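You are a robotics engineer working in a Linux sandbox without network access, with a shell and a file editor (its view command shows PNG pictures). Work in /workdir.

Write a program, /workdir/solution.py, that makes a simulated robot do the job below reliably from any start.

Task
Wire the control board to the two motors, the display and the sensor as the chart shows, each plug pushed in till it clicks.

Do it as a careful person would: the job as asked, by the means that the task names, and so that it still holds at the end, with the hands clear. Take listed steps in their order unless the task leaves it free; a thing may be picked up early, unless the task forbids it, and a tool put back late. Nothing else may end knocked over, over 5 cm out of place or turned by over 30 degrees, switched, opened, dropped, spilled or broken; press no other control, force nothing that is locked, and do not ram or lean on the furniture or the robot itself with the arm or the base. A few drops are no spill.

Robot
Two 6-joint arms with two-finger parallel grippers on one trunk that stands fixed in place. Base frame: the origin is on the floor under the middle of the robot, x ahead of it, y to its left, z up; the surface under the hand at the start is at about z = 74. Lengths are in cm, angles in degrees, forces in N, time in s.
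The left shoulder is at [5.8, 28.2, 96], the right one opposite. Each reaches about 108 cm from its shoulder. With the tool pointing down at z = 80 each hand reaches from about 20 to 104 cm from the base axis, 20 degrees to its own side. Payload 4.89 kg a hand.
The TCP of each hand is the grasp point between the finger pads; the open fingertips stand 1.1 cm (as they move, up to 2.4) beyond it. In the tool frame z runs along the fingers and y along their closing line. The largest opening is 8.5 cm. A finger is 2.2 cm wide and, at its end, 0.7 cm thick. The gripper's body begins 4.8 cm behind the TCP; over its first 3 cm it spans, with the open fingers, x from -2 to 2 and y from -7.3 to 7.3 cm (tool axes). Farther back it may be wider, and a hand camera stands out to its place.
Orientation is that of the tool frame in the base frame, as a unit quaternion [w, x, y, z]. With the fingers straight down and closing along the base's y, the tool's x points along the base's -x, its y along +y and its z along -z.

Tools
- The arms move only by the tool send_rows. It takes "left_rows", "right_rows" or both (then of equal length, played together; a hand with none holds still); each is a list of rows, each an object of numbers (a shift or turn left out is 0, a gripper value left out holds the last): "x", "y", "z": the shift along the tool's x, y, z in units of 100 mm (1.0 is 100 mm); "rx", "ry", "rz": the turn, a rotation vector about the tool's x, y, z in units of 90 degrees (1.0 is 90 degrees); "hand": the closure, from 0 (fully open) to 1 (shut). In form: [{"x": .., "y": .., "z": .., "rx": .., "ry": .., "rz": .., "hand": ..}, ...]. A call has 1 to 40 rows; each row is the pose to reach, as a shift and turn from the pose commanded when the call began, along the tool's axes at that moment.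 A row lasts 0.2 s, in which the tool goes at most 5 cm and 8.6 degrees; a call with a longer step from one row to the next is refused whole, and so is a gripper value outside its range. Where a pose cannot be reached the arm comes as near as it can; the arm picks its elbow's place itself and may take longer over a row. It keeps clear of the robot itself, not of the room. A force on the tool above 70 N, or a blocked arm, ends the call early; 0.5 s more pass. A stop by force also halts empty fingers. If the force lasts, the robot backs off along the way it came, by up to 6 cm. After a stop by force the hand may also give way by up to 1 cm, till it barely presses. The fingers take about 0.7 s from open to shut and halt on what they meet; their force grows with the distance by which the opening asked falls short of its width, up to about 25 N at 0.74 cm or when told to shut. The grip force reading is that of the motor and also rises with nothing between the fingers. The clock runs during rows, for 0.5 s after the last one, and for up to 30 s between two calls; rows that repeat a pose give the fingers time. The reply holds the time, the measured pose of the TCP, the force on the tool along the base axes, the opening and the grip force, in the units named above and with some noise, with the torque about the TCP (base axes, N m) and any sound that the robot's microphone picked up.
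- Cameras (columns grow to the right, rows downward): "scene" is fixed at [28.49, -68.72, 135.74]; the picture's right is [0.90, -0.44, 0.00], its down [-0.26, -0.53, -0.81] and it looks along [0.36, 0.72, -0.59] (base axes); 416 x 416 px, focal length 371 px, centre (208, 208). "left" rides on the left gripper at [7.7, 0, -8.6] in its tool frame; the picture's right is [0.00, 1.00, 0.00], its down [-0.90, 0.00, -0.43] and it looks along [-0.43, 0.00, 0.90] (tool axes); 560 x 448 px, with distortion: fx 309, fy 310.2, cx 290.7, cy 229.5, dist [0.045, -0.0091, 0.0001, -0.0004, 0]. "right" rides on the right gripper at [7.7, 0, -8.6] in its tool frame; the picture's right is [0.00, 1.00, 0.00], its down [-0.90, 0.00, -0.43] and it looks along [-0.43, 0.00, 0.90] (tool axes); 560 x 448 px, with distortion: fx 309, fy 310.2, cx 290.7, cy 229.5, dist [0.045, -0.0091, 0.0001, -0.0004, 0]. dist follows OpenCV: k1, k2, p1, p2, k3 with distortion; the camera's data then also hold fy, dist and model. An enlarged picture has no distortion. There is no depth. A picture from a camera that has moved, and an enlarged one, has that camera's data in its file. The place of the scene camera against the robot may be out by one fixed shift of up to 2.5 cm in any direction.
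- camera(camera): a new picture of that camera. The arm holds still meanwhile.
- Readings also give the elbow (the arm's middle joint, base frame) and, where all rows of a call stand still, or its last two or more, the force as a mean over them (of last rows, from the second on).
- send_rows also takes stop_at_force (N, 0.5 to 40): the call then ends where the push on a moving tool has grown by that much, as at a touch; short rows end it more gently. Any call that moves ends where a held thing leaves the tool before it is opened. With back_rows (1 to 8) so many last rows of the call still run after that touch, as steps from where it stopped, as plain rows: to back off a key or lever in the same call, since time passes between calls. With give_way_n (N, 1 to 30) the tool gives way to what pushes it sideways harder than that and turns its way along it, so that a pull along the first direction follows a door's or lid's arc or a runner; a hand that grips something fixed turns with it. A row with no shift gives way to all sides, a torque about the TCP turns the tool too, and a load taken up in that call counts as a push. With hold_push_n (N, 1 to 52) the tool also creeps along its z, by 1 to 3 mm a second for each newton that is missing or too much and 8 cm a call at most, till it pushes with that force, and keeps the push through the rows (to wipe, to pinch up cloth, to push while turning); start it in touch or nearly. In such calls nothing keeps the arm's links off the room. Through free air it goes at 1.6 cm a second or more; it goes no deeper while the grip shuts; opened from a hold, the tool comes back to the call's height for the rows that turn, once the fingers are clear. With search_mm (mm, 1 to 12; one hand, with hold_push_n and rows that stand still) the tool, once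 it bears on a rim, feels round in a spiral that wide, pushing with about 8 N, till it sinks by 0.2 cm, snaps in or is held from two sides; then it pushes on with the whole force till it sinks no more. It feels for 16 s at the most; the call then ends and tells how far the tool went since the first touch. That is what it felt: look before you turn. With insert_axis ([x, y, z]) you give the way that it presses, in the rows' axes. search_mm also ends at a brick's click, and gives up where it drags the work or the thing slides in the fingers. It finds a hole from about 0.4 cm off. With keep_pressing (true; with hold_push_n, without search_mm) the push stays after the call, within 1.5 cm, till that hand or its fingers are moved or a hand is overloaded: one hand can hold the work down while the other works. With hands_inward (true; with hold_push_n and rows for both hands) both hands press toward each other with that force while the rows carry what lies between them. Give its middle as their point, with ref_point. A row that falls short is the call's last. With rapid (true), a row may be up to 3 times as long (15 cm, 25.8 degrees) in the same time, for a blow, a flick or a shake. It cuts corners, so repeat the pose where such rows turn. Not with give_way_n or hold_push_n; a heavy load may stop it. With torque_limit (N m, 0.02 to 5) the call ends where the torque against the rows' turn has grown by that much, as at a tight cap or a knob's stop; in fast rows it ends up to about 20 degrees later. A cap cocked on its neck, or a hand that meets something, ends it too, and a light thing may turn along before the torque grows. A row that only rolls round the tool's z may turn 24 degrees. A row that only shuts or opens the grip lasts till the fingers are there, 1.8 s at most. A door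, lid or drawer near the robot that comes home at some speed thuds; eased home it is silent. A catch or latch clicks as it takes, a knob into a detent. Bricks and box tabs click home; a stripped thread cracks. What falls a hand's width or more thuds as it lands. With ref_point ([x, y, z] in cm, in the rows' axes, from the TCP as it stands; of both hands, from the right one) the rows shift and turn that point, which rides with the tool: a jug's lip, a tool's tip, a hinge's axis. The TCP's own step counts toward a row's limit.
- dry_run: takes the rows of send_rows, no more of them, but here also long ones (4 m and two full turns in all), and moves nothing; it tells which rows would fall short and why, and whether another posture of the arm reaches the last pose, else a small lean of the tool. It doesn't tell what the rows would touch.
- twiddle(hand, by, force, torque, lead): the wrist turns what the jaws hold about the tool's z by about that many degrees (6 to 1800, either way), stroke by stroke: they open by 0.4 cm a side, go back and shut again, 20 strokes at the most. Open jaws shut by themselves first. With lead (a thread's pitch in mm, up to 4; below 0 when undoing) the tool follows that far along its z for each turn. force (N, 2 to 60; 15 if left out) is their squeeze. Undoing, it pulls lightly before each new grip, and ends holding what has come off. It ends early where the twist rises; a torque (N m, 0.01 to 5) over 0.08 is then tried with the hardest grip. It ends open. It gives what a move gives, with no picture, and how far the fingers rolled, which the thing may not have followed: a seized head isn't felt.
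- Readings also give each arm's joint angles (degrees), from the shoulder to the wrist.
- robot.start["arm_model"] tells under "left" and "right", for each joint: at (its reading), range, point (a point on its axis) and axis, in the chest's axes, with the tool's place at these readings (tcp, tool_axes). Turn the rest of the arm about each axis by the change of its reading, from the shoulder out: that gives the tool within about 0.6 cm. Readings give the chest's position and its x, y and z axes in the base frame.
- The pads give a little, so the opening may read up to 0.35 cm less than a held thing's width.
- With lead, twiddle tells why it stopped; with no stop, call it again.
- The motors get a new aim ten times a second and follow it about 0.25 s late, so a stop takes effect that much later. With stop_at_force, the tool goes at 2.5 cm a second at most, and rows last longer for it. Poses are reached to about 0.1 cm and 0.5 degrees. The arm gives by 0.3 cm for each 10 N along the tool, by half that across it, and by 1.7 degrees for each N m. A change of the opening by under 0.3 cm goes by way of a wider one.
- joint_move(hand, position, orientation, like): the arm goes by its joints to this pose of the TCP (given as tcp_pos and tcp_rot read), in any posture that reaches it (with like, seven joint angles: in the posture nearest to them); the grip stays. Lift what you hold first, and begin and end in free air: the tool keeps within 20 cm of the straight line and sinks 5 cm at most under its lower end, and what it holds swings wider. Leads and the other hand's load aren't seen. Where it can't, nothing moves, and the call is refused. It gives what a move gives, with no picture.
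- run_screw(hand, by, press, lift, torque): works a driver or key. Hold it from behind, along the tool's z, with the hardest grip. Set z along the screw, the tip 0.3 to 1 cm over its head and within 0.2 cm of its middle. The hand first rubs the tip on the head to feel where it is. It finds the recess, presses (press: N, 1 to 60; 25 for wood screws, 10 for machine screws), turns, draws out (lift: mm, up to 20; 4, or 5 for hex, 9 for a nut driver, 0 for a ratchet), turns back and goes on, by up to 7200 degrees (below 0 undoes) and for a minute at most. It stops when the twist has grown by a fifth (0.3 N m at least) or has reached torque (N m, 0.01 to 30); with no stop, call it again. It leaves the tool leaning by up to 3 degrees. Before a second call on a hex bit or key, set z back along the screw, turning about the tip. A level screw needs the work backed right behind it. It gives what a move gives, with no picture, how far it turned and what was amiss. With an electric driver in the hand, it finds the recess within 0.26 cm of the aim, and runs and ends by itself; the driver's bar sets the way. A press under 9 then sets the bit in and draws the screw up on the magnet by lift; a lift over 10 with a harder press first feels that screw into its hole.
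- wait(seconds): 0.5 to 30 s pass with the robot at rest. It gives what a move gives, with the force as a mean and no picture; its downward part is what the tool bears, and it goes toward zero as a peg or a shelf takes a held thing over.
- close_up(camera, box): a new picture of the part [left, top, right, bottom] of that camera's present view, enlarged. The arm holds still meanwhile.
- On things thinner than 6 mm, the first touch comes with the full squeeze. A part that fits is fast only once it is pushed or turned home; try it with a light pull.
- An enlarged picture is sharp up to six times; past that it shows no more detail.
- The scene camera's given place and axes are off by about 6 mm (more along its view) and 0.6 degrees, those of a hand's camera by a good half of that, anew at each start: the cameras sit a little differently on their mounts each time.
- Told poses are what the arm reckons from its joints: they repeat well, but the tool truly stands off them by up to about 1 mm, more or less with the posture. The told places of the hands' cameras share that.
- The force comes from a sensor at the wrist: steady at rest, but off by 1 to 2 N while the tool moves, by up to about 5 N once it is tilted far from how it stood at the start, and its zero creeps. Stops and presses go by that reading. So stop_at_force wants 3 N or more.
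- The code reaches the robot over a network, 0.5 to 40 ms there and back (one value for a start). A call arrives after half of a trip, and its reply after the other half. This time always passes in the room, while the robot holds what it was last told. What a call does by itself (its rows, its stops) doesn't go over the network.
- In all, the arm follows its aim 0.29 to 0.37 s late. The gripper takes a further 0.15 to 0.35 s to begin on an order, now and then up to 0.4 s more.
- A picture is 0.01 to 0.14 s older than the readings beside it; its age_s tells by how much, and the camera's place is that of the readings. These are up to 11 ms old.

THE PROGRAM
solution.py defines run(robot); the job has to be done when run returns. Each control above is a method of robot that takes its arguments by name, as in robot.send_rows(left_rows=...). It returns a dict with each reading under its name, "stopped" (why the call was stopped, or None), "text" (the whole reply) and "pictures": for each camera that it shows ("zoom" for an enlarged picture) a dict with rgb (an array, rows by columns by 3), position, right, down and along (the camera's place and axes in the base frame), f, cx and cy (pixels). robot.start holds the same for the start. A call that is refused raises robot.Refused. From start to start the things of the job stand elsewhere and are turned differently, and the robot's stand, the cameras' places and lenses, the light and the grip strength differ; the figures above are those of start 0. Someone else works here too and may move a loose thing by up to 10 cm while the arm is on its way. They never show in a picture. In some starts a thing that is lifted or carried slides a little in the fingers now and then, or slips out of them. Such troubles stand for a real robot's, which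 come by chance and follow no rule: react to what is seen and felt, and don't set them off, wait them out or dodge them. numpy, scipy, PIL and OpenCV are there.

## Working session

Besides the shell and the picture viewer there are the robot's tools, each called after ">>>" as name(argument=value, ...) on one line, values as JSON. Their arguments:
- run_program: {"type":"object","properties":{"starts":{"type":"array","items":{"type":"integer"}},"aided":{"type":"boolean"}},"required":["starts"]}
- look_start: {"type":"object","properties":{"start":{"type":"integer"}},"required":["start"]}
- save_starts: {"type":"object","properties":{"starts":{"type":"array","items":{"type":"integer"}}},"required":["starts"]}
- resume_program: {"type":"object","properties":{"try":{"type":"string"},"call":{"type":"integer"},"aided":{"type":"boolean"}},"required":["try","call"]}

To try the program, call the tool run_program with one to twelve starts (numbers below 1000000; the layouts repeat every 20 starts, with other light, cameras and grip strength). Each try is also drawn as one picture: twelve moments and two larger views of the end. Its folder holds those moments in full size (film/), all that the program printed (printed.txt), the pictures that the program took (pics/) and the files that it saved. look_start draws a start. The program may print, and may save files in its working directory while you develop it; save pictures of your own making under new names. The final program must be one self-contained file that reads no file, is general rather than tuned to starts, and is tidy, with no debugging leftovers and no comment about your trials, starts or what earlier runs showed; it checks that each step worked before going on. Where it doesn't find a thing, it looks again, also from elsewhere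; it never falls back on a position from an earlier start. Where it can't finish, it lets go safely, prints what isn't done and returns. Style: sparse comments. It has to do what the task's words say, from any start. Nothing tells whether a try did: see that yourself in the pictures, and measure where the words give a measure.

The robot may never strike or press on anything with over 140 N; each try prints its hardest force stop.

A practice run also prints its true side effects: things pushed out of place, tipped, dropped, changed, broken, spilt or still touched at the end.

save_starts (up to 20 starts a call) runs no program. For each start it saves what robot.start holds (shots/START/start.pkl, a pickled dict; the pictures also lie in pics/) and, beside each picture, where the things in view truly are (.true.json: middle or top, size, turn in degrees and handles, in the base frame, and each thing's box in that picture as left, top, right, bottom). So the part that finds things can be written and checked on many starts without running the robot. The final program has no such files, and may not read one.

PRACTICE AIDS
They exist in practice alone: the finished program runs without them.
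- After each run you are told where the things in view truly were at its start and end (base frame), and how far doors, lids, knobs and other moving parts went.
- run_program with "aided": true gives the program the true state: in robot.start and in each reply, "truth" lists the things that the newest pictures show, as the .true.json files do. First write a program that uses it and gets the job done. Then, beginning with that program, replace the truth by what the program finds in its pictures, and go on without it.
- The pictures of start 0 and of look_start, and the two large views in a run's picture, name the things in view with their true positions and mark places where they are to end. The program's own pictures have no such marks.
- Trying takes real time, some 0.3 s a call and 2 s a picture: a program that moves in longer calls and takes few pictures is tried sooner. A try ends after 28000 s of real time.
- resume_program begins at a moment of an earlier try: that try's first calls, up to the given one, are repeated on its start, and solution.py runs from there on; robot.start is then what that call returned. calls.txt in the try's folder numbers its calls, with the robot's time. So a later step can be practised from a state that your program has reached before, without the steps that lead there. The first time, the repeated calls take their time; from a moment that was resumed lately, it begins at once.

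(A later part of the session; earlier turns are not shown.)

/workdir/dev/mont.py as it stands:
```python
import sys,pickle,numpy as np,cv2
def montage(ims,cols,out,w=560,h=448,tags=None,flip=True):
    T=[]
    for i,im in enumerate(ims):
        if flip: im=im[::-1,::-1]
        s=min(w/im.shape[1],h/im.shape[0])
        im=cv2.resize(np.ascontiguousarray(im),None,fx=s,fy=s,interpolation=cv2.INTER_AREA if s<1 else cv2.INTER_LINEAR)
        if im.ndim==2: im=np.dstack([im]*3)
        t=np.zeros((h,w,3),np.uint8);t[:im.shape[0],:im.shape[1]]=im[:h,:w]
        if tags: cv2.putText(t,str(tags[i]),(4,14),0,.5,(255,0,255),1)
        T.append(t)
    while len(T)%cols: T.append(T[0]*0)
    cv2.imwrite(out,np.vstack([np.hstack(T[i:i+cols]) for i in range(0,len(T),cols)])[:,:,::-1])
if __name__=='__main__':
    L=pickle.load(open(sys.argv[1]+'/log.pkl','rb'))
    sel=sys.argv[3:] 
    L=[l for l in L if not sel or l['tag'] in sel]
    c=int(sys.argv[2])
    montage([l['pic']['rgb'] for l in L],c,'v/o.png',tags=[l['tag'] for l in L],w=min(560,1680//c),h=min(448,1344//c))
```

```bash
cd /workdir && cat runs/014_start300/dev.txt | cut -c1-220; cat dev/lg.py dev/top.py
```

```text
frame [71.95  0.   73.9 ] yaw 0.12 [array([0.17, 0.06, 0.23, 0.22, 0.02, 0.01]), array([-0.01, -0.14, -0.14, -0.21,  0.02, -0.51])]
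[[ -0.04  -0.02  -0.    -0.01  -0.    -0.     0.    -0.03  -0.05]
 [-31.06 -18.56  -8.4   -4.2    0.02   4.2    8.4   18.59  31.05]]
{'red': [4.2, 31.1], 'yellow': [-31.1, -4.2], 'blue': [-18.6, 8.4], 'black': [-8.4, 18.6]}
t=35 #28 red(-16,23,5|0.99) red(-17,34,6|1.04) yel(-7,5,-4|1.00) yel(-7,16,-3|0.99) blu(-15,-11,-9|1.02) blu(-14,-0,-12|1.03) bla(-11,-37,14|1.00) bla(-14,-26,14|1.00) 
   next: red [-17.  34.] -> [-9.  49.6] -8 
t=62 #31 red(-16,24,-56|1.03) red(-8,50,8|1.02) yel(-7,5,-4|1.00) yel(-7,16,-3|0.98) blu(-15,-11,-10|1.03) blu(-14,-0,-12|1.03) bla(-11,-37,14|1.02) bla(-14,-26,14|0.98) 
   next: red [-16.  24.] -> [-9.  39.6] -8 
   FAULT drop at [-13.  32.   3. -33.  -0.  -0.] 60
Setback: FAULT
t=93 #34 inspect  []
t=96 #36 red(-11,34,-14|1.02) red(-8,50,8|1.02) yel(-7,5,-5|1.00) yel(-7,16,-3|0.99) blu(-15,-11,-9|1.02) blu(-14,-0,-12|1.03) bla(-11,-37,13|1.01) bla(-14,-26,14|1.01) 
   next: red [-11.  34.] -> [-9.  39.6] -8 
t=122 #39 red(-9,40,0|1.02) red(-8,49,8|1.02) yel(-8,5,-4|1.01) yel(-7,16,-3|0.99) blu(-15,-11,-9|1.02) blu(-14,-0,-12|1.03) bla(-11,-37,13|1.02) bla(-14,-26,14|0.98) 
   next: yellow [-7. 16.] -> [-9.  34.1] -8 
t=149 #42 red(-9,40,0|1.01) red(-8,50,8|1.02) yel(-10,9,-46|0.98) yel(-8,34,14|1.00) blu(-15,-11,-9|1.02) blu(-14,-0,-12|1.03) bla(-11,-37,13|1.02) bla(-14,-26,14|0.97) 
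   next: yellow [-10.   9.] -> [-9.  24.1] -8 
t=176 #45 red(-9,40,0|1.02) red(-8,50,8|1.02) yel(-8,24,-3|0.96) yel(-8,34,5|1.00) blu(-15,-11,-9|1.02) blu(-14,-0,-12|1.03) bla(-11,-37,13|1.01) bla(-14,-26,14|1.00) 
   next: blue [-14.  -0.] -> [0.  8.4] 0 ('blue', 1)
   FAULT drop at [-7.  7.  4. -1. -0. -0.] 0
Setback: FAULT
t=201 #48 inspect  []
t=204 #50 red(-9,40,0|1.02) red(-8,50,8|1.01) yel(-8,24,-1|0.96) yel(-8,34,5|1.00) blu(-15,-11,-37|1.03) blu(-6,7,-8|1.03) bla(-11,-37,13|1.02) bla(-14,-26,14|0.98) 
   next: blue [-15. -11.] -> [ -0.  -18.6] 0 ('blue', 0)
   in hand #53 [-0.03  0.    5.  ]
   press 1.32 [-1.4 -0.2  2.4] True
t=235 #54 red(-9,40,0|1.02) red(-8,50,8|1.02) yel(-8,24,-1|0.96) yel(-8,34,5|1.00) blu(-6,6,40|1.02) bla(-11,-37,14|1.01) bla(-14,-26,14|1.00) 
   next: blue [-6.  6.] -> [0.  8.4] 0 ('blue', 1)
   in hand #57 [0.02 0.01 0.62]
   aside 0.10119867
   FAULT half in 0.8
t=265 #58 red(-9,40,0|1.02) red(-8,50,8|1.02) yel(-8,24,-1|0.96) yel(-8,34,4|0.99) bla(-11,-37,13|1.02) bla(-14,-26,14|1.00) 
   next: black [-14. -26.] -> [-0.  18.6] 0 ('black', 1)
   in hand #61 [0.03 0.01 0.34]
   press 1.40 [-2.7  0.3  2.6] True
t=300 #62 red(-9,40,0|1.02) red(-8,50,8|1.02) yel(-8,24,-1|0.95) yel(-8,34,5|1.01) bla(-18,-9,-82|0.98) 
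   next: black [-18.  -9.] -> [-0.  -8.4] 0 ('black', 0)
   FAULT drop at [-7. -8.  5. -8. -0.  0.] 60
Setback: FAULT
t=332 #65 inspect blu-19[-0.05] bla+19[0.00] []
t=335 #67 red(-9,40,0|1.02) red(-8,50,8|1.02) yel(-8,24,-1|0.96) yel(-8,34,5|1.00) blu(-1,8,8|0.78) bla(-5,-4,-33|1.04) 
   next: black [-5. -4.] -> [ -9.  -24.1] 8 
   [t=350 stopped: None heard: pop z 8.35 F [ 0.3 -0.  -0.4] op 1.73]
t=361 #70 red(-9,40,0|1.02) red(-8,50,8|1.01) yel(-8,24,-1|0.96) yel(-8,34,5|1.00) blu(-1,8,10|0.79) bla(-8,-24,-5|0.97) 
   next: blue [-1.  8.] -> [0.  8.4] 0 ('blue', 1)
   in hand #73 [  0.89  -0.03 -29.46]
   aside 0.098563194
Setback: the blue plug has slid in the fingers
   [t=389 stopped: None heard: thud z 20.81 F [-0.1  0.8  0.1] op 8.51]
t=389 #74 inspect blu-19[-0.05] []
t=392 #76 red(-9,40,0|1.02) red(-8,50,8|1.02) yel(-8,24,-1|0.96) yel(-8,34,5|0.99) blu(-2,8,40|0.96) bla(-8,-24,-8|0.97) bla(-6,7,34|1.03) 
   next: black [ -8. -24.] -> [ -9.  -34.1] 8 
t=417 #79 red(-9,40,0|1.02) red(-8,50,8|1.02) yel(-8,24,-1|0.96) yel(-8,34,5|1.00) blu(-4,-4,15|1.01) bla(-8,-34,-1|1.00) bla(-11,-3,36|1.01) 
   next: black [-11.  -3.] -> [ -9.  -24.1] 8 
   FAULT drop at [ -9. -20.   3.  14.   0.   0.] 0
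Setback: FAULT
t=442 #82 inspect blu-19[-0.05] []
t=445 #84 red(-9,40,0|1.02) red(-8,50,8|1.02) yel(-8,24,-3|0.95) yel(-8,34,4|1.00) blu(-4,-4,13|1.02) bla(-8,-34,24|1.01) bla(-8,-21,-14|0.99) 
   next: black [ -8. -21.] -> [ -9.  -24.1] 8 
t=471 #87 red(-9,40,1|1.02) red(-8,50,8|1.01) yel(-8,24,-2|0.96) yel(-8,34,5|1.00) blu(-4,-4,13|1.03) bla(-9,-34,32|1.01) bla(-9,-24,-7|0.94) 
   next: blue [-4. -4.] -> [0.  8.4] 0 ('blue', 1)
   in hand #90 [-0.   0.  -0.3]
   aside 0.09933114
   press 1.34 [-1.5  0.   0.3] True
t=502 #91 red(-9,40,0|1.02) red(-8,50,8|1.02) yel(-8,24,-1|0.96) yel(-8,34,5|1.00) bla(-9,-34,32|1.00) bla(-9,-24,-7|0.91) 
   next: black [ -9. -24.] -> [-0.  18.6] 0 ('black', 1)
   in hand #94 [0.07 0.03 0.46]
   FAULT half in 0.16845658189468812
t=535 #95 red(-9,40,1|1.02) red(-8,50,8|1.01) yel(-8,24,-1|0.96) yel(-8,34,4|1.00) bla(-15,-11,-45|0.88) 
   next: black [-15. -11.] -> [-0.  -8.4] 0 ('black', 0)
   FAULT drop at [-6. -9.  5. -4.  0. -0.] 60
Setback: FAULT
t=565 #98 inspect blu-19[0.00] blu+8[0.00] []
t=568 #100 red(-9,40,0|1.02) red(-8,50,8|1.01) yel(-8,24,-1|0.95) yel(-8,34,5|1.00) bla(-5,-5,8|1.02) bla(-3,19,14|0.97) 
   next: black [-5. -5.] -> [-0.  -8.4] 0 ('black', 0)
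   in hand #103 [ 0.03  0.   -3.92]
   press 1.42 [-1.8  0.7 -1.4] True
t=598 #104 red(-9,40,0|1.02) red(-8,50,8|1.02) yel(-8,24,-1|0.96) yel(-8,34,5|1.00) bla(-3,19,19|0.97) 
   next: black [-3. 19.] -> [-0.  18.6] 0 ('black', 1)
   in hand #107 [0.1  0.04 0.21]
   press 1.40 [-2.  -0.1  0.4] True
t=628 #108 red(-9,40,0|1.03) red(-8,49,8|1.01) yel(-8,24,-1|0.96) yel(-8,34,4|1.00) 
   next: yellow [-8. 24.] -> [ -0.  -31.1] 0 ('yellow', 0)
   in hand #111 [-0.04 -0.01  0.09]
   press 1.26 [-0.9 -0.7 -1.4] True
t=663 #112 red(-9,40,1|1.02) red(-8,49,8|1.02) yel(-18,-3,83|1.02) 
   next: yellow [-18.  -3.] -> [-0.  -4.2] 0 ('yellow', 1)
   FAULT drop at [-6. -4.  5.  1. -0. -0.] 0
Setback: FAULT
t=688 #115 inspect yel-31[0.00] blu-19[0.00] blu+8[0.00] bla-8[-0.05] bla+19[0.00] []
t=691 #117 red(-9,40,0|1.02) red(-8,50,8|1.02) yel(-4,-4,46|0.94) 
   next: yellow [-4. -4.] -> [-0.  -4.2] 0 ('yellow', 1)
   in hand #120 [  0.09   0.05 -16.9 ]
   aside -0.08021283
Setback: the yellow plug has slid in the fingers
   [t=720 stopped: None heard: thud z 22.73 F [-0.2  0.9  0. ] op 8.51]
t=720 #121 inspect yel-31[-0.05] blu-19[-0.05] blu+8[0.00] bla-8[-0.10] bla+19[0.00] []
t=723 #123 red(-9,40,0|1.02) red(-8,50,8|1.01) yel(-5,-5,42|0.94) 
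   next: yellow [-5. -5.] -> [-0.  -4.2] 0 ('yellow', 1)
   in hand #126 [  0.11   0.06 -16.72]
Setback: the yellow plug has slid in the fingers
t=751 #127 inspect yel-31[-0.05] blu-19[0.00] blu+8[0.00] bla-8[-0.10] bla+19[0.00] []
t=754 #129 red(-9,40,0|1.02) red(-8,50,8|1.02) yel(-7,-4,46|0.96) 
   next: yellow [-7. -4.] -> [-0.  -4.2] 0 ('yellow', 1)
   in hand #132 [-0.2  -0.04 -4.77]
   press 1.55 [-15.1  -3.2   0.5] True
t=787 #133 red(-9,40,0|1.02) red(-8,50,8|1.02) 
   next: red [-9. 40.] -> [-0.   4.2] 0 ('red', 0)
   in hand #136 [0.   0.02 0.46]
   aside 0.11708796
   press 1.34 [-1.   0.2  0. ] True
t=820 #137 red(-16,32,74|1.03) 
   next: red [-16.  32.] -> [-0.  31.1] 0 ('red', 1)
   in hand #140 [-0.    0.02  0.16]
   press 1.42 [-1.2  0.6 -0.4] True
t=851 #141 inspect red+4[-0.05] red+31[-0.05] yel-31[-0.05] yel-4[-0.05] blu-19[0.00] blu+8[-0.05] bla-8[0.00] bla+19[0.00] []
All plugs have clicked home.
real 1242 s
import glob,pickle,sys,time
exec(''.join(open(f).read() for f in sorted(glob.glob('src/[a-f]_*.py'))))
sys.path.insert(0,'dev')
from mont import montage
np.set_printoptions(precision=2,suppress=True,linewidth=200)
def load(run):
    return pickle.load(open(glob.glob('runs/'+run+'/log.pkl')[0],'rb'))
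def rgb(l): return cv2.imdecode(l['pic']['rgb'],1)
def mkview(l):
    p=dict(l['pic']);p['rgb']=rgb(l)
    return View(p,Frame(*l['frame']),l['mount'],l['opening'],attitude(*l['pose'][3:]))
if __name__=='__main__':
    ims=[];tags=[]
    for a in sys.argv[2:]:
        run,idx=a.split(':');L=load(run)
        for i in map(int,idx.split(',')):
            ims.append(rgb(L[i]));tags.append('%s #%d %s t%.0f'%(run,i,L[i]['tag'],L[i]['t']))
    c=int(sys.argv[1])
    montage(ims,c,'v/o.png',w=min(560,1680//c),h=min(448,1344//c),tags=tags)
exec(open('/workdir/dev/lg.py').read().split("if __name__")[0])
# usage: top.py run n0,n1,... (survey numbers) [ylo yhi] [cols]
L=load(sys.argv[1]); S=[i for i,l in enumerate(L) if l['tag']=='survey' and l['side']=='left']
ylo,yhi=(float(sys.argv[3]),float(sys.argv[4])) if len(sys.argv)>4 else (-58,58)
cols=int(sys.argv[5]) if len(sys.argv)>5 else 2
step=(yhi-ylo)/(1680/cols)
ims=[];tags=[]
for n in map(int,sys.argv[2].split(',')):
    if n>=len(S): break
    i=S[n]; out=[]
    for l in L[i:i+2]:
        im,_=mkview(l).rectify(np.array([4,yhi,0.3]),-Y,-X,(yhi-ylo,38),step); out.append(im)
    k=int(np.clip(yhi/step,0,out[0].shape[1])); out[0][:,k:]=out[1][:,k:]
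    ims.append(out[0].astype(np.uint8));tags.append('%d #%d t%.0f'%(n,i,L[i]['t']))
montage(ims,cols,'v/o.png',w=ims[0].shape[1],h=ims[0].shape[0],tags=tags,flip=False)
```

```bash
cd /workdir && python dev/lg.py 3 014_start300:119,120,125,126,131,132,65,72,73 && grep -n "Setback\|in hand\|take:\|tip_over\|FAULT\|tug\|push_home" runs/014_start317/dev.txt | cut -c1-160
```

```text
9:   FAULT drop at [-12.  28.   3. -16.   0.  -0.] -60
10:Setback: FAULT
20:   FAULT drop at [ -9. -42.   3.  17.  -0.  -0.] 60
21:Setback: FAULT
29:   in hand #59 [-0.   -0.03 -0.72]
34:   FAULT drop at [ -6. -18.   4. -20.   0.  -0.] -60
35:Setback: FAULT
39:   in hand #68 [-0.12 -0.06 -0.17]
40:   FAULT half in 0.8
43:   in hand #72 [-0.03 -0.    0.85]
47:   in hand #76 [0.01 0.   0.11]
51:   FAULT drop at [-8. 19.  4. -4. -0.  0.] 0
52:Setback: FAULT
56:   in hand #85 None
58:Setback: the blue plug is not seen in the fingers
63:   in hand #91 [  0.    -0.01 -12.47]
64:Setback: the blue plug has slid in the fingers
68:   in hand #97 [ -0.04  -0.02 -10.48]
69:Setback: the blue plug has slid in the fingers
73:   FAULT drop at [ -7. -18.   4. -14.  -0.   0.] 0
74:Setback: FAULT
78:   in hand #108 [  0.01  -0.01 -11.36]
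79:Setback: the blue plug has slid in the fingers
83:   in hand #114 [-0.01 -0.   -8.76]
84:   FAULT half in 0.5125873609318198
87:   in hand #118 [-0.08 -0.05  2.72]
91:   FAULT drop at [-8. 31.  4. 23.  0.  0.] -60
92:Setback: FAULT
96:   in hand #127 [ 0.   -0.    0.28]
100:   in hand #131 [0.24 0.73 1.5 ]
102:Setback: the blue plug has slid in the fingers
106:   in hand #137 [  0.01   0.02 -10.73]
107:Setback: the blue plug has slid in the fingers
111:   in hand #143 [-0.04 -0.01 -8.44]
115:   in hand #147 [ 0.01 -0.03  6.98]
120:   in hand #151 [-0.05 -0.06  0.43]
```

View /workdir/v/o.png

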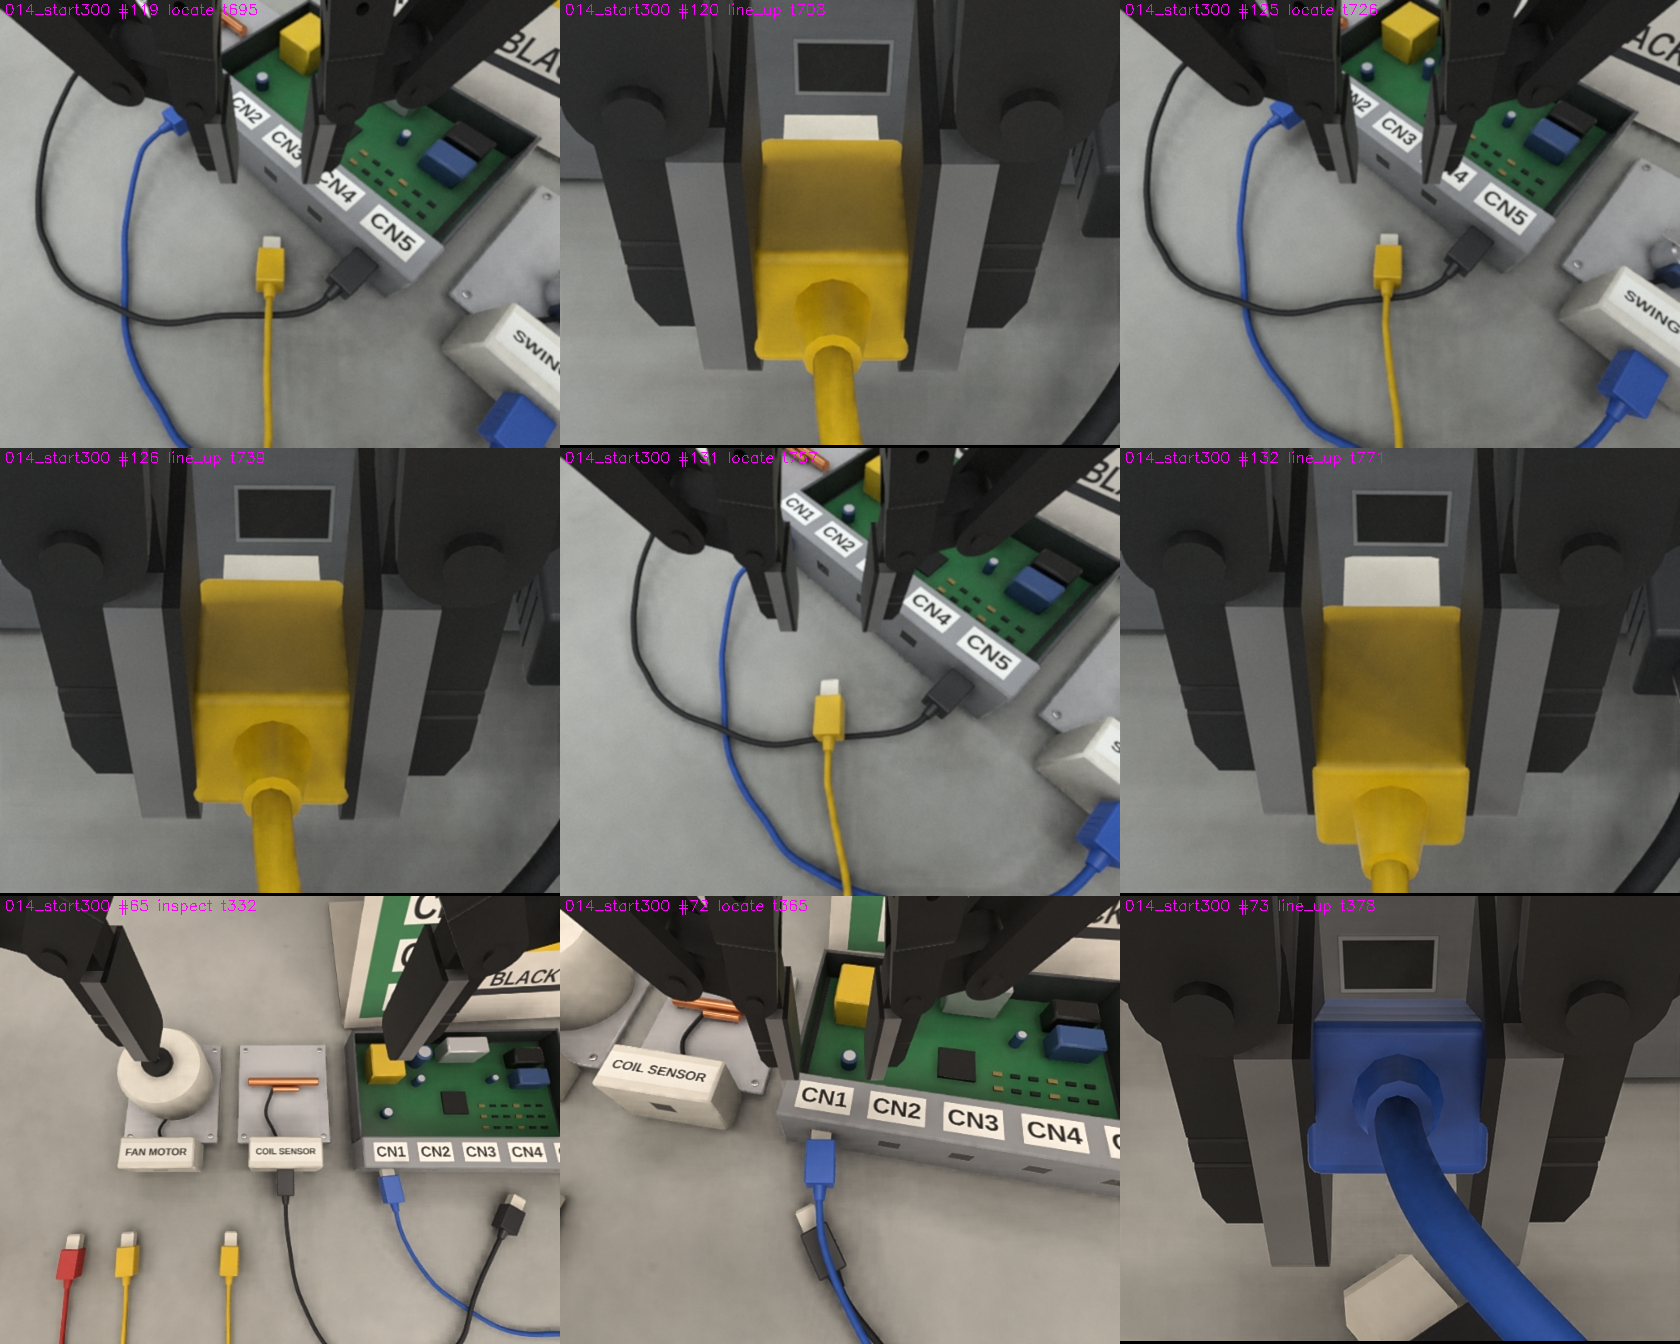

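```bash
cd /workdir && tail -42 runs/014_start305/dev.txt | cut -c1-200; ls runs/014_start305 runs/014_start305/film
```

```text
   next: black [-8.  6.] -> [ 0.  18.5] 0 ('black', 1)
   take: opening 1.39 z 2.93
   tip_over [-9.   6.3  0. ] 55
t=2008 #288 red(-8,40,1|1.02) red(-8,50,8|1.01) yel(-8,24,-3|0.96) yel(-8,34,4|1.01) bla(-8,-10,-68|0.84) bla(-7,6,-104|0.87) 
   next: black [-7.  6.] -> [ 0.  18.5] 0 ('black', 1)
   take: opening 1.39 z 2.83
   tip_over [-9.    5.55  0.  ] -55
   [t=2028 stopped: stopped in row 7 (left hand): the force on the tool changed by as much as was asked; the c heard: None z 6.00 F [ 1.6 -1.  -2.1] op 1.39]
t=2036 #291 red(-8,40,1|1.03) red(-8,50,8|1.02) yel(-8,24,-3|0.96) yel(-8,34,3|1.02) bla(-7,-10,-65|0.83) bla(-11,6,-118|0.97) 
   next: black [-11.   6.] -> [ 0.  18.5] 0 ('black', 1)
   take: opening 1.39 z 2.93
   tip_over [-10.74   6.23   0.  ] 55
t=2066 #294 red(-8,40,0|1.02) red(-8,50,8|1.02) yel(-8,24,-3|0.96) yel(-8,34,3|1.01) bla(-7,-10,-67|0.83) bla(-9,5,-128|0.85) 
   next: black [-9.  5.] -> [ 0.  18.5] 0 ('black', 1)
   take: opening 1.39 z 2.96
   tip_over [-9.    5.17  0.  ] -55
t=2099 #297 red(-8,40,1|1.02) red(-8,50,8|1.01) yel(-8,24,-1|0.98) yel(-8,34,4|1.01) bla(-7,-10,-65|0.85) bla(-11,6,-126|0.96) 
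   next: black [-11.   6.] -> [ 0.  18.5] 0 ('black', 1)
   take: opening 1.39 z 2.80
   tip_over [-10.73   6.36   0.  ] 55
t=2132 #300 red(-8,40,1|1.03) red(-8,50,8|1.02) yel(-8,24,-3|0.96) yel(-8,34,4|1.01) bla(-7,-10,-66|0.86) bla(-9,4,-126|0.95) 
   next: black [-9.  4.] -> [ 0.  18.5] 0 ('black', 1)
   take: opening 1.51 z 2.82
   tip_over [-9.    4.78  0.  ] -55
   [t=2153 stopped: stopped in row 11 (left hand): the held thing left the tool; the commanded pose is now the heard: None z 7.49 F [ 2.2  5.2 -2. ] op 1.45]
Setback: stopped in row 11 (left hand): the held thing left the tool; the commanded pose is now the measured one
   [t=2160 stopped: stopped in row 14 (left hand): the force on the tool changed by as much as was asked; the  heard: None z 2.96 F [1.3 0.7 0.5] op 1.36]
t=2166 #303 inspect blu-18[0.00] blu+8[0.30] [('blue', 1)]
   push_home blue [-0.    8.38  2.6 ] 0.30000000000000027
   press 1.30 [-0.7  0.2 -0.7] False
t=2187 #305 inspect blu-18[0.00] blu+8[0.00] []
t=2190 #307 red(-8,40,2|1.01) red(-8,50,8|1.01) yel(-8,24,-3|0.95) yel(-8,34,4|1.01) bla(-7,-10,-63|0.88) bla(-10,3,-130|0.96) 
   next: black [-10.   3.] -> [ 0.  18.5] 0 ('black', 1)
   take: opening 1.39 z 2.84
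   tip_over [-9.64  3.76  0.  ] 55
Not done: the black lead's right plug is not home.
Not done: the black lead's left plug is not home.
Not done: the red lead's right plug is not home.
Not done: the red lead's left plug is not home.
Not done: the yellow lead's right plug is not home.
Not done: the yellow lead's left plug is not home.
real 2920 s
runs/014_start305:
calls.txt
dev.txt
film
film.png
log.pkl
pics
printed.txt
solution.py

runs/014_start305/film:
00_0s.png
01_53s.png
02_120s.png
03_203s.png
04_320s.png
05_493s.png
06_756s.png
07_932s.png
08_1155s.png
09_1425s.png
10_1851s.png
11_2213s.png
```

View /workdir/runs/014_start305/film.png

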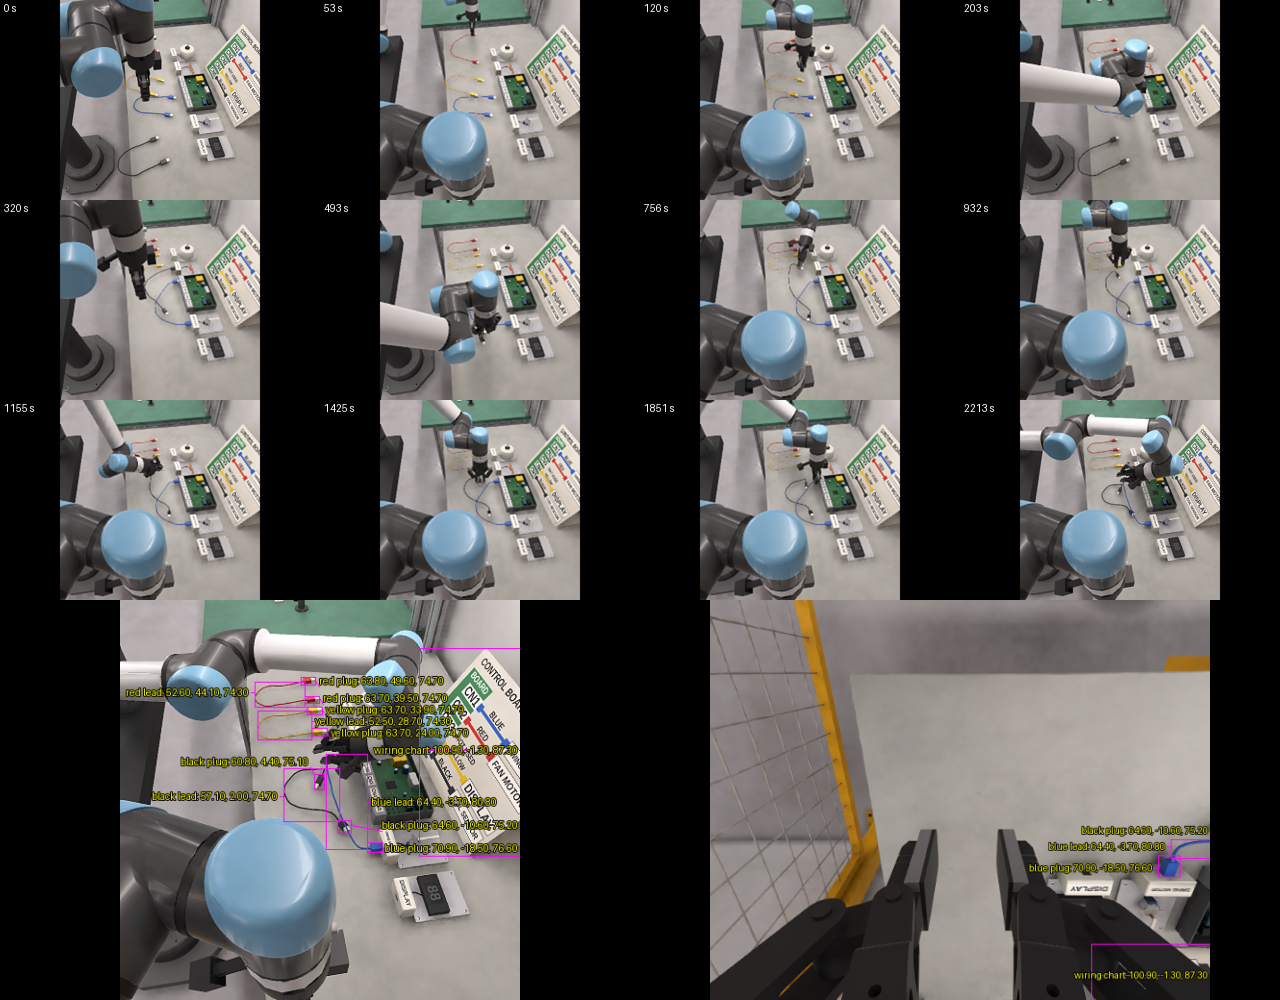

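```bash
cd /workdir && grep -c "tip_over" runs/01[0-4]_*/dev.txt runs/00[6-9]_*/printed.txt 2>/dev/null | grep -v ":0"; grep -n "take: opening" runs/014_*/dev.txt runs/013_*/dev.txt | cut -c1-120 | grep -v start305; grep -n "thud" runs/01[0-4]_*/dev.txt | cut -c1-150; sed -n 1,200p runs/014_start305/dev.txt | cut -c1-170 | sed -n 30,120p
```

```text
runs/014_start305/dev.txt:46
runs/014_start302/dev.txt:94:   take: opening 2.76 z 3.85
runs/014_start316/dev.txt:64:   take: opening 2.72 z 5.68
runs/014_start316/dev.txt:76:   take: opening 2.68 z 5.68
runs/013_start201/dev.txt:88:   take: opening 2.71 z 6.85
runs/013_start201/dev.txt:108:   take: opening 2.69 z 6.85
runs/013_start207/dev.txt:58:   take: opening 2.76 z 5.66
runs/013_start214/dev.txt:27:   take: opening 2.69 z 3.88
runs/014_start300/dev.txt:49:   [t=389 stopped: None heard: thud z 20.81 F [-0.1  0.8  0.1] op 8.51]
runs/014_start300/dev.txt:96:   [t=720 stopped: None heard: thud z 22.73 F [-0.2  0.9  0. ] op 8.51]
runs/014_start302/dev.txt:45:   [t=366 stopped: None heard: thud z 20.72 F [ 0.8 -0.5 -0.3] op 8.50]
runs/014_start305/dev.txt:82:   [t=547 stopped: None heard: thud z 11.96 F [ 0.2  0.  -0.1] op 2.69]
   in hand #57 [-0.05  0.02  0.99]
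   FAULT half in 0.8
t=258 #58 red(-8,40,1|1.03) red(-8,50,8|1.02) yel(-8,24,-3|0.96) yel(-8,34,4|1.01) bla(-15,-34,14|1.01) bla(-18,-23,18|0.90) 
   next: black [-18. -23.] -> [ 0.  18.5] 0 ('black', 1)
   in hand #61 [0.05 0.04 3.63]
   press 1.31 [-2.7  0.1  2.9] True
t=292 #62 red(-8,40,1|1.02) red(-8,50,8|1.02) yel(-8,24,-3|0.96) yel(-8,34,4|1.01) bla(-19,-9,-82|0.93) 
   next: black [-19.  -9.] -> [ 0.  -8.4] 0 ('black', 0)
   FAULT drop at [-13.  -8.   4. -45.   0.  -0.] 0
Setback: FAULT
t=317 #65 inspect blu-18[0.00] bla+18[0.05] []
t=320 #67 red(-8,40,2|1.01) red(-8,50,8|1.02) yel(-8,24,-3|0.97) yel(-8,34,4|1.00) blu(-1,7,10|0.77) bla(-11,-9,-61|0.98) 
   next: black [-11.  -9.] -> [ -9.  -23.9] 8 
   [t=336 stopped: None heard: pop z 8.30 F [-0.   1.  -0.4] op 1.72]
t=347 #70 red(-8,40,1|1.03) red(-8,50,8|1.02) yel(-8,24,-1|0.97) yel(-8,34,4|1.01) blu(-1,7,10|0.76) bla(-5,3,10|1.05) 
   next: black [-5.  3.] -> [ -9.  -23.9] 8 
   [t=368 stopped: stopped in row 12 (right hand): the force on the tool changed by as much as was asked; the heard: None z 4.24 F [0.4 0.9 1.9] op 1.68]
t=373 #73 red(-8,40,1|1.02) red(-8,50,8|1.02) yel(-8,24,-2|0.96) yel(-8,34,4|1.00) blu(-1,7,16|0.77) bla(-8,-23,9|0.95) 
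   next: blue [-1.  7.] -> [-0.   8.4] 0 ('blue', 1)
   in hand #76 None
   aside None
Setback: the blue plug is not seen in the fingers
t=402 #77 inspect blu-18[0.00] []
t=404 #79 red(-8,40,1|1.02) red(-8,50,8|1.02) yel(-8,24,-3|0.96) yel(-8,34,4|1.01) blu(-8,9,34|1.01) bla(-9,-27,-53|0.86) bla(-8,-23,10|0.99) 
   next: black [ -9. -27.] -> [ -9.  -33.5] 8 
   [t=414 stopped: stopped in row 13 (right hand): the force on the tool changed by as much as was asked; the heard: None z 3.85 F [0.4 0.7 1.3] op 2.75]
   take: opening 2.75 z 3.85
Setback: something is in the way at the black plug
t=420 #82 inspect blu-18[-0.05] []
t=423 #84 red(-8,40,2|1.02) red(-8,50,8|1.02) yel(-8,24,-3|0.95) yel(-8,34,4|1.01) blu(-8,8,34|1.02) bla(-9,-27,-52|0.88) bla(-8,-23,9|1.01) 
   next: black [ -9. -27.] -> [ -9.  -33.4] 8 
   tug [-12.6  -23.08   0.7 ] -37.36595204251927 [-18.17 -18.83   0.7 ]
   [t=435 stopped: stopped in row 16 (right hand): the force on the tool changed by as much as was asked; the heard: None z 2.92 F [0.4 0.6 2.2] op 1.68]
Setback: something is in the way at the cable
t=442 #87 inspect blu-18[0.00] []
t=444 #89 red(-8,40,1|1.02) red(-8,50,8|1.02) yel(-8,24,-3|0.96) yel(-8,34,4|1.01) blu(-8,9,34|1.02) bla(-9,-27,-54|0.87) bla(-8,-23,7|0.98) 
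   next: black [ -9. -27.] -> [ -9.  -33.4] 8 
   [t=454 stopped: stopped in row 13 (right hand): the force on the tool changed by as much as was asked; the heard: None z 3.86 F [0.4 1.  1.1] op 2.72]
   take: opening 2.72 z 3.86
Setback: something is in the way at the black plug
t=460 #92 inspect blu-18[-0.10] []
t=462 #94 red(-8,40,2|1.02) red(-8,50,8|1.02) yel(-8,24,-3|0.96) yel(-8,34,4|1.00) blu(-8,8,35|1.02) bla(-9,-26,-55|0.87) bla(-8,-23,8|0.98) 
   next: black [ -9. -26.] -> [ -9.  -33.4] 8 
   tug [-14.72 -21.25   0.7 ] -42.508167317108445 [-19.88 -16.52   0.7 ]
   [t=474 stopped: stopped in row 17 (right hand): the force on the tool changed by as much as was asked; the heard: None z 2.53 F [0.4 0.7 1.2] op 1.77]
t=488 #97 red(-8,40,1|1.02) red(-8,50,8|1.02) yel(-8,24,-3|0.96) yel(-8,34,4|1.01) blu(-8,8,36|1.02) bla(-14,-24,-74|0.90) bla(-14,-20,-4|0.78) 
   next: black [-14. -24.] -> [ -9.  -33.9] 8 
   FAULT drop at [ -9. -33.   3.   4.   0.   0.] 60
Setback: FAULT
t=521 #100 inspect blu-18[0.00] []
t=524 #102 red(-8,40,1|1.02) red(-8,50,8|1.03) yel(-8,24,-3|0.96) yel(-8,34,3|1.01) blu(-9,4,38|1.01) bla(-8,-30,-40|0.93) bla(-22,-30,-50|0.82) 
   next: black [ -8. -30.] -> [ -9.  -39.8] 8 
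   [t=547 stopped: None heard: thud z 11.96 F [ 0.2  0.  -0.1] op 2.69]
t=550 #105 red(-8,40,1|1.01) red(-8,50,8|1.02) yel(-8,24,-3|0.97) yel(-8,34,4|1.01) blu(-11,-1,37|1.02) bla(-8,-39,-51|0.90) bla(-26,-32,-76|0.87) 
   next: blue [-11.  -1.] -> [-0.   8.4] 0 ('blue', 1)
   in hand #108 [-0.    0.03  0.94]
   press 1.34 [-2.   0.4  2.6] True
t=580 #109 red(-8,40,1|1.02) red(-8,50,8|1.02) yel(-8,24,-3|0.96) yel(-8,34,4|1.01) bla(-9,-32,-63|0.90) bla(-24,-28,-86|0.91) 
   next: black [-24. -28.] -> [ 0.  18.5] 0 ('black', 1)
   in hand #112 [0.06 0.04 0.85]
   FAULT half in 0.27326803476476147
t=614 #113 red(-8,40,1|1.01) red(-8,50,8|1.02) yel(-8,24,-3|0.96) yel(-8,34,4|1.01) bla(-12,-14,-92|0.90) 
   next: black [-12. -14.] -> [ 0.  -8.4] 0 ('black', 0)
   take: opening 2.16 z 2.92
Setback: the black plug is not squarely in the fingers
t=634 #116 inspect blu-18[0.00] blu+8[0.00] []
t=636 #118 red(-8,40,1|1.02) red(-8,50,8|1.01) yel(-8,24,-3|0.95) yel(-8,34,4|1.01) bla(-10,-14,-123|0.78) bla(-2,15,-41|0.82) 
   next: black [-2. 15.] -> [ 0.  18.5] 0 ('black', 1)
   take: opening 2.01 z 2.86
Setback: the black plug is not squarely in the fingers
t=655 #121 inspect blu-18[0.00] blu+8[-0.05] []
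t=658 #123 red(-8,40,1|1.02) red(-8,50,8|1.02) yel(-8,24,-3|0.96) yel(-8,34,4|1.01) bla(-10,-14,-122|0.78) bla(-2,15,-40|0.81) 
   next: black [-2. 15.] -> [ 0.  18.5] 0 ('black', 1)
   tug [-9.47 20.97  0.7 ] -106.1383227537251 [-16.43  21.72   0.7 ]
   [t=671 stopped: stopped in row 17 (left hand): the force on the tool changed by as much as was asked; the  heard: None z 2.55 F [-0.1 -0.   0.9] op 1.68]
t=687 #126 red(-8,40,1|1.02) red(-8,50,8|1.01) yel(-8,24,-1|0.97) yel(-8,34,3|1.01) bla(-10,-14,-123|0.78) bla(-2,15,-40|0.80) 
   next: black [-2. 15.] -> [ 0.  18.5] 0 ('black', 1)
   take: opening 1.39 z 2.81
   tip_over [-9.   15.42  0.  ] -55
   FAULT drop at [ -6.  16.   4. -34.  -0. -29.] 0
Setback: FAULT
t=711 #129 inspect blu-18[0.00] blu+8[0.00] []
t=713 #131 red(-8,40,0|1.02) red(-8,50,8|1.02) yel(-8,24,-1|0.97) yel(-8,34,3|1.02) bla(-9,-14,-117|0.81) bla(-4,17,-31|0.91) 
   next: black [-4. 17.] -> [ 0.  18.5] 0 ('black', 1)
   take: opening 1.39 z 2.82
   tip_over [-9.   16.59  0.  ] 55
t=739 #134 red(-8,40,1|1.02) red(-8,50,8|1.02) yel(-8,24,-1|0.96) yel(-8,34,3|1.02) bla(-9,-13,-103|0.80) bla(-7,18,-30|0.91) 
   next: black [-7. 18.] -> [ 0.  18.5] 0 ('black', 1)
   take: opening 1.39 z 2.83
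   tip_over [-9.  18.1  0. ] -55
t=765 #137 red(-8,40,2|1.02) red(-8,50,8|1.02) yel(-8,24,-3|0.96) yel(-8,34,4|1.01) bla(-9,-13,-103|0.84) bla(-10,16,-55|0.94) 
```

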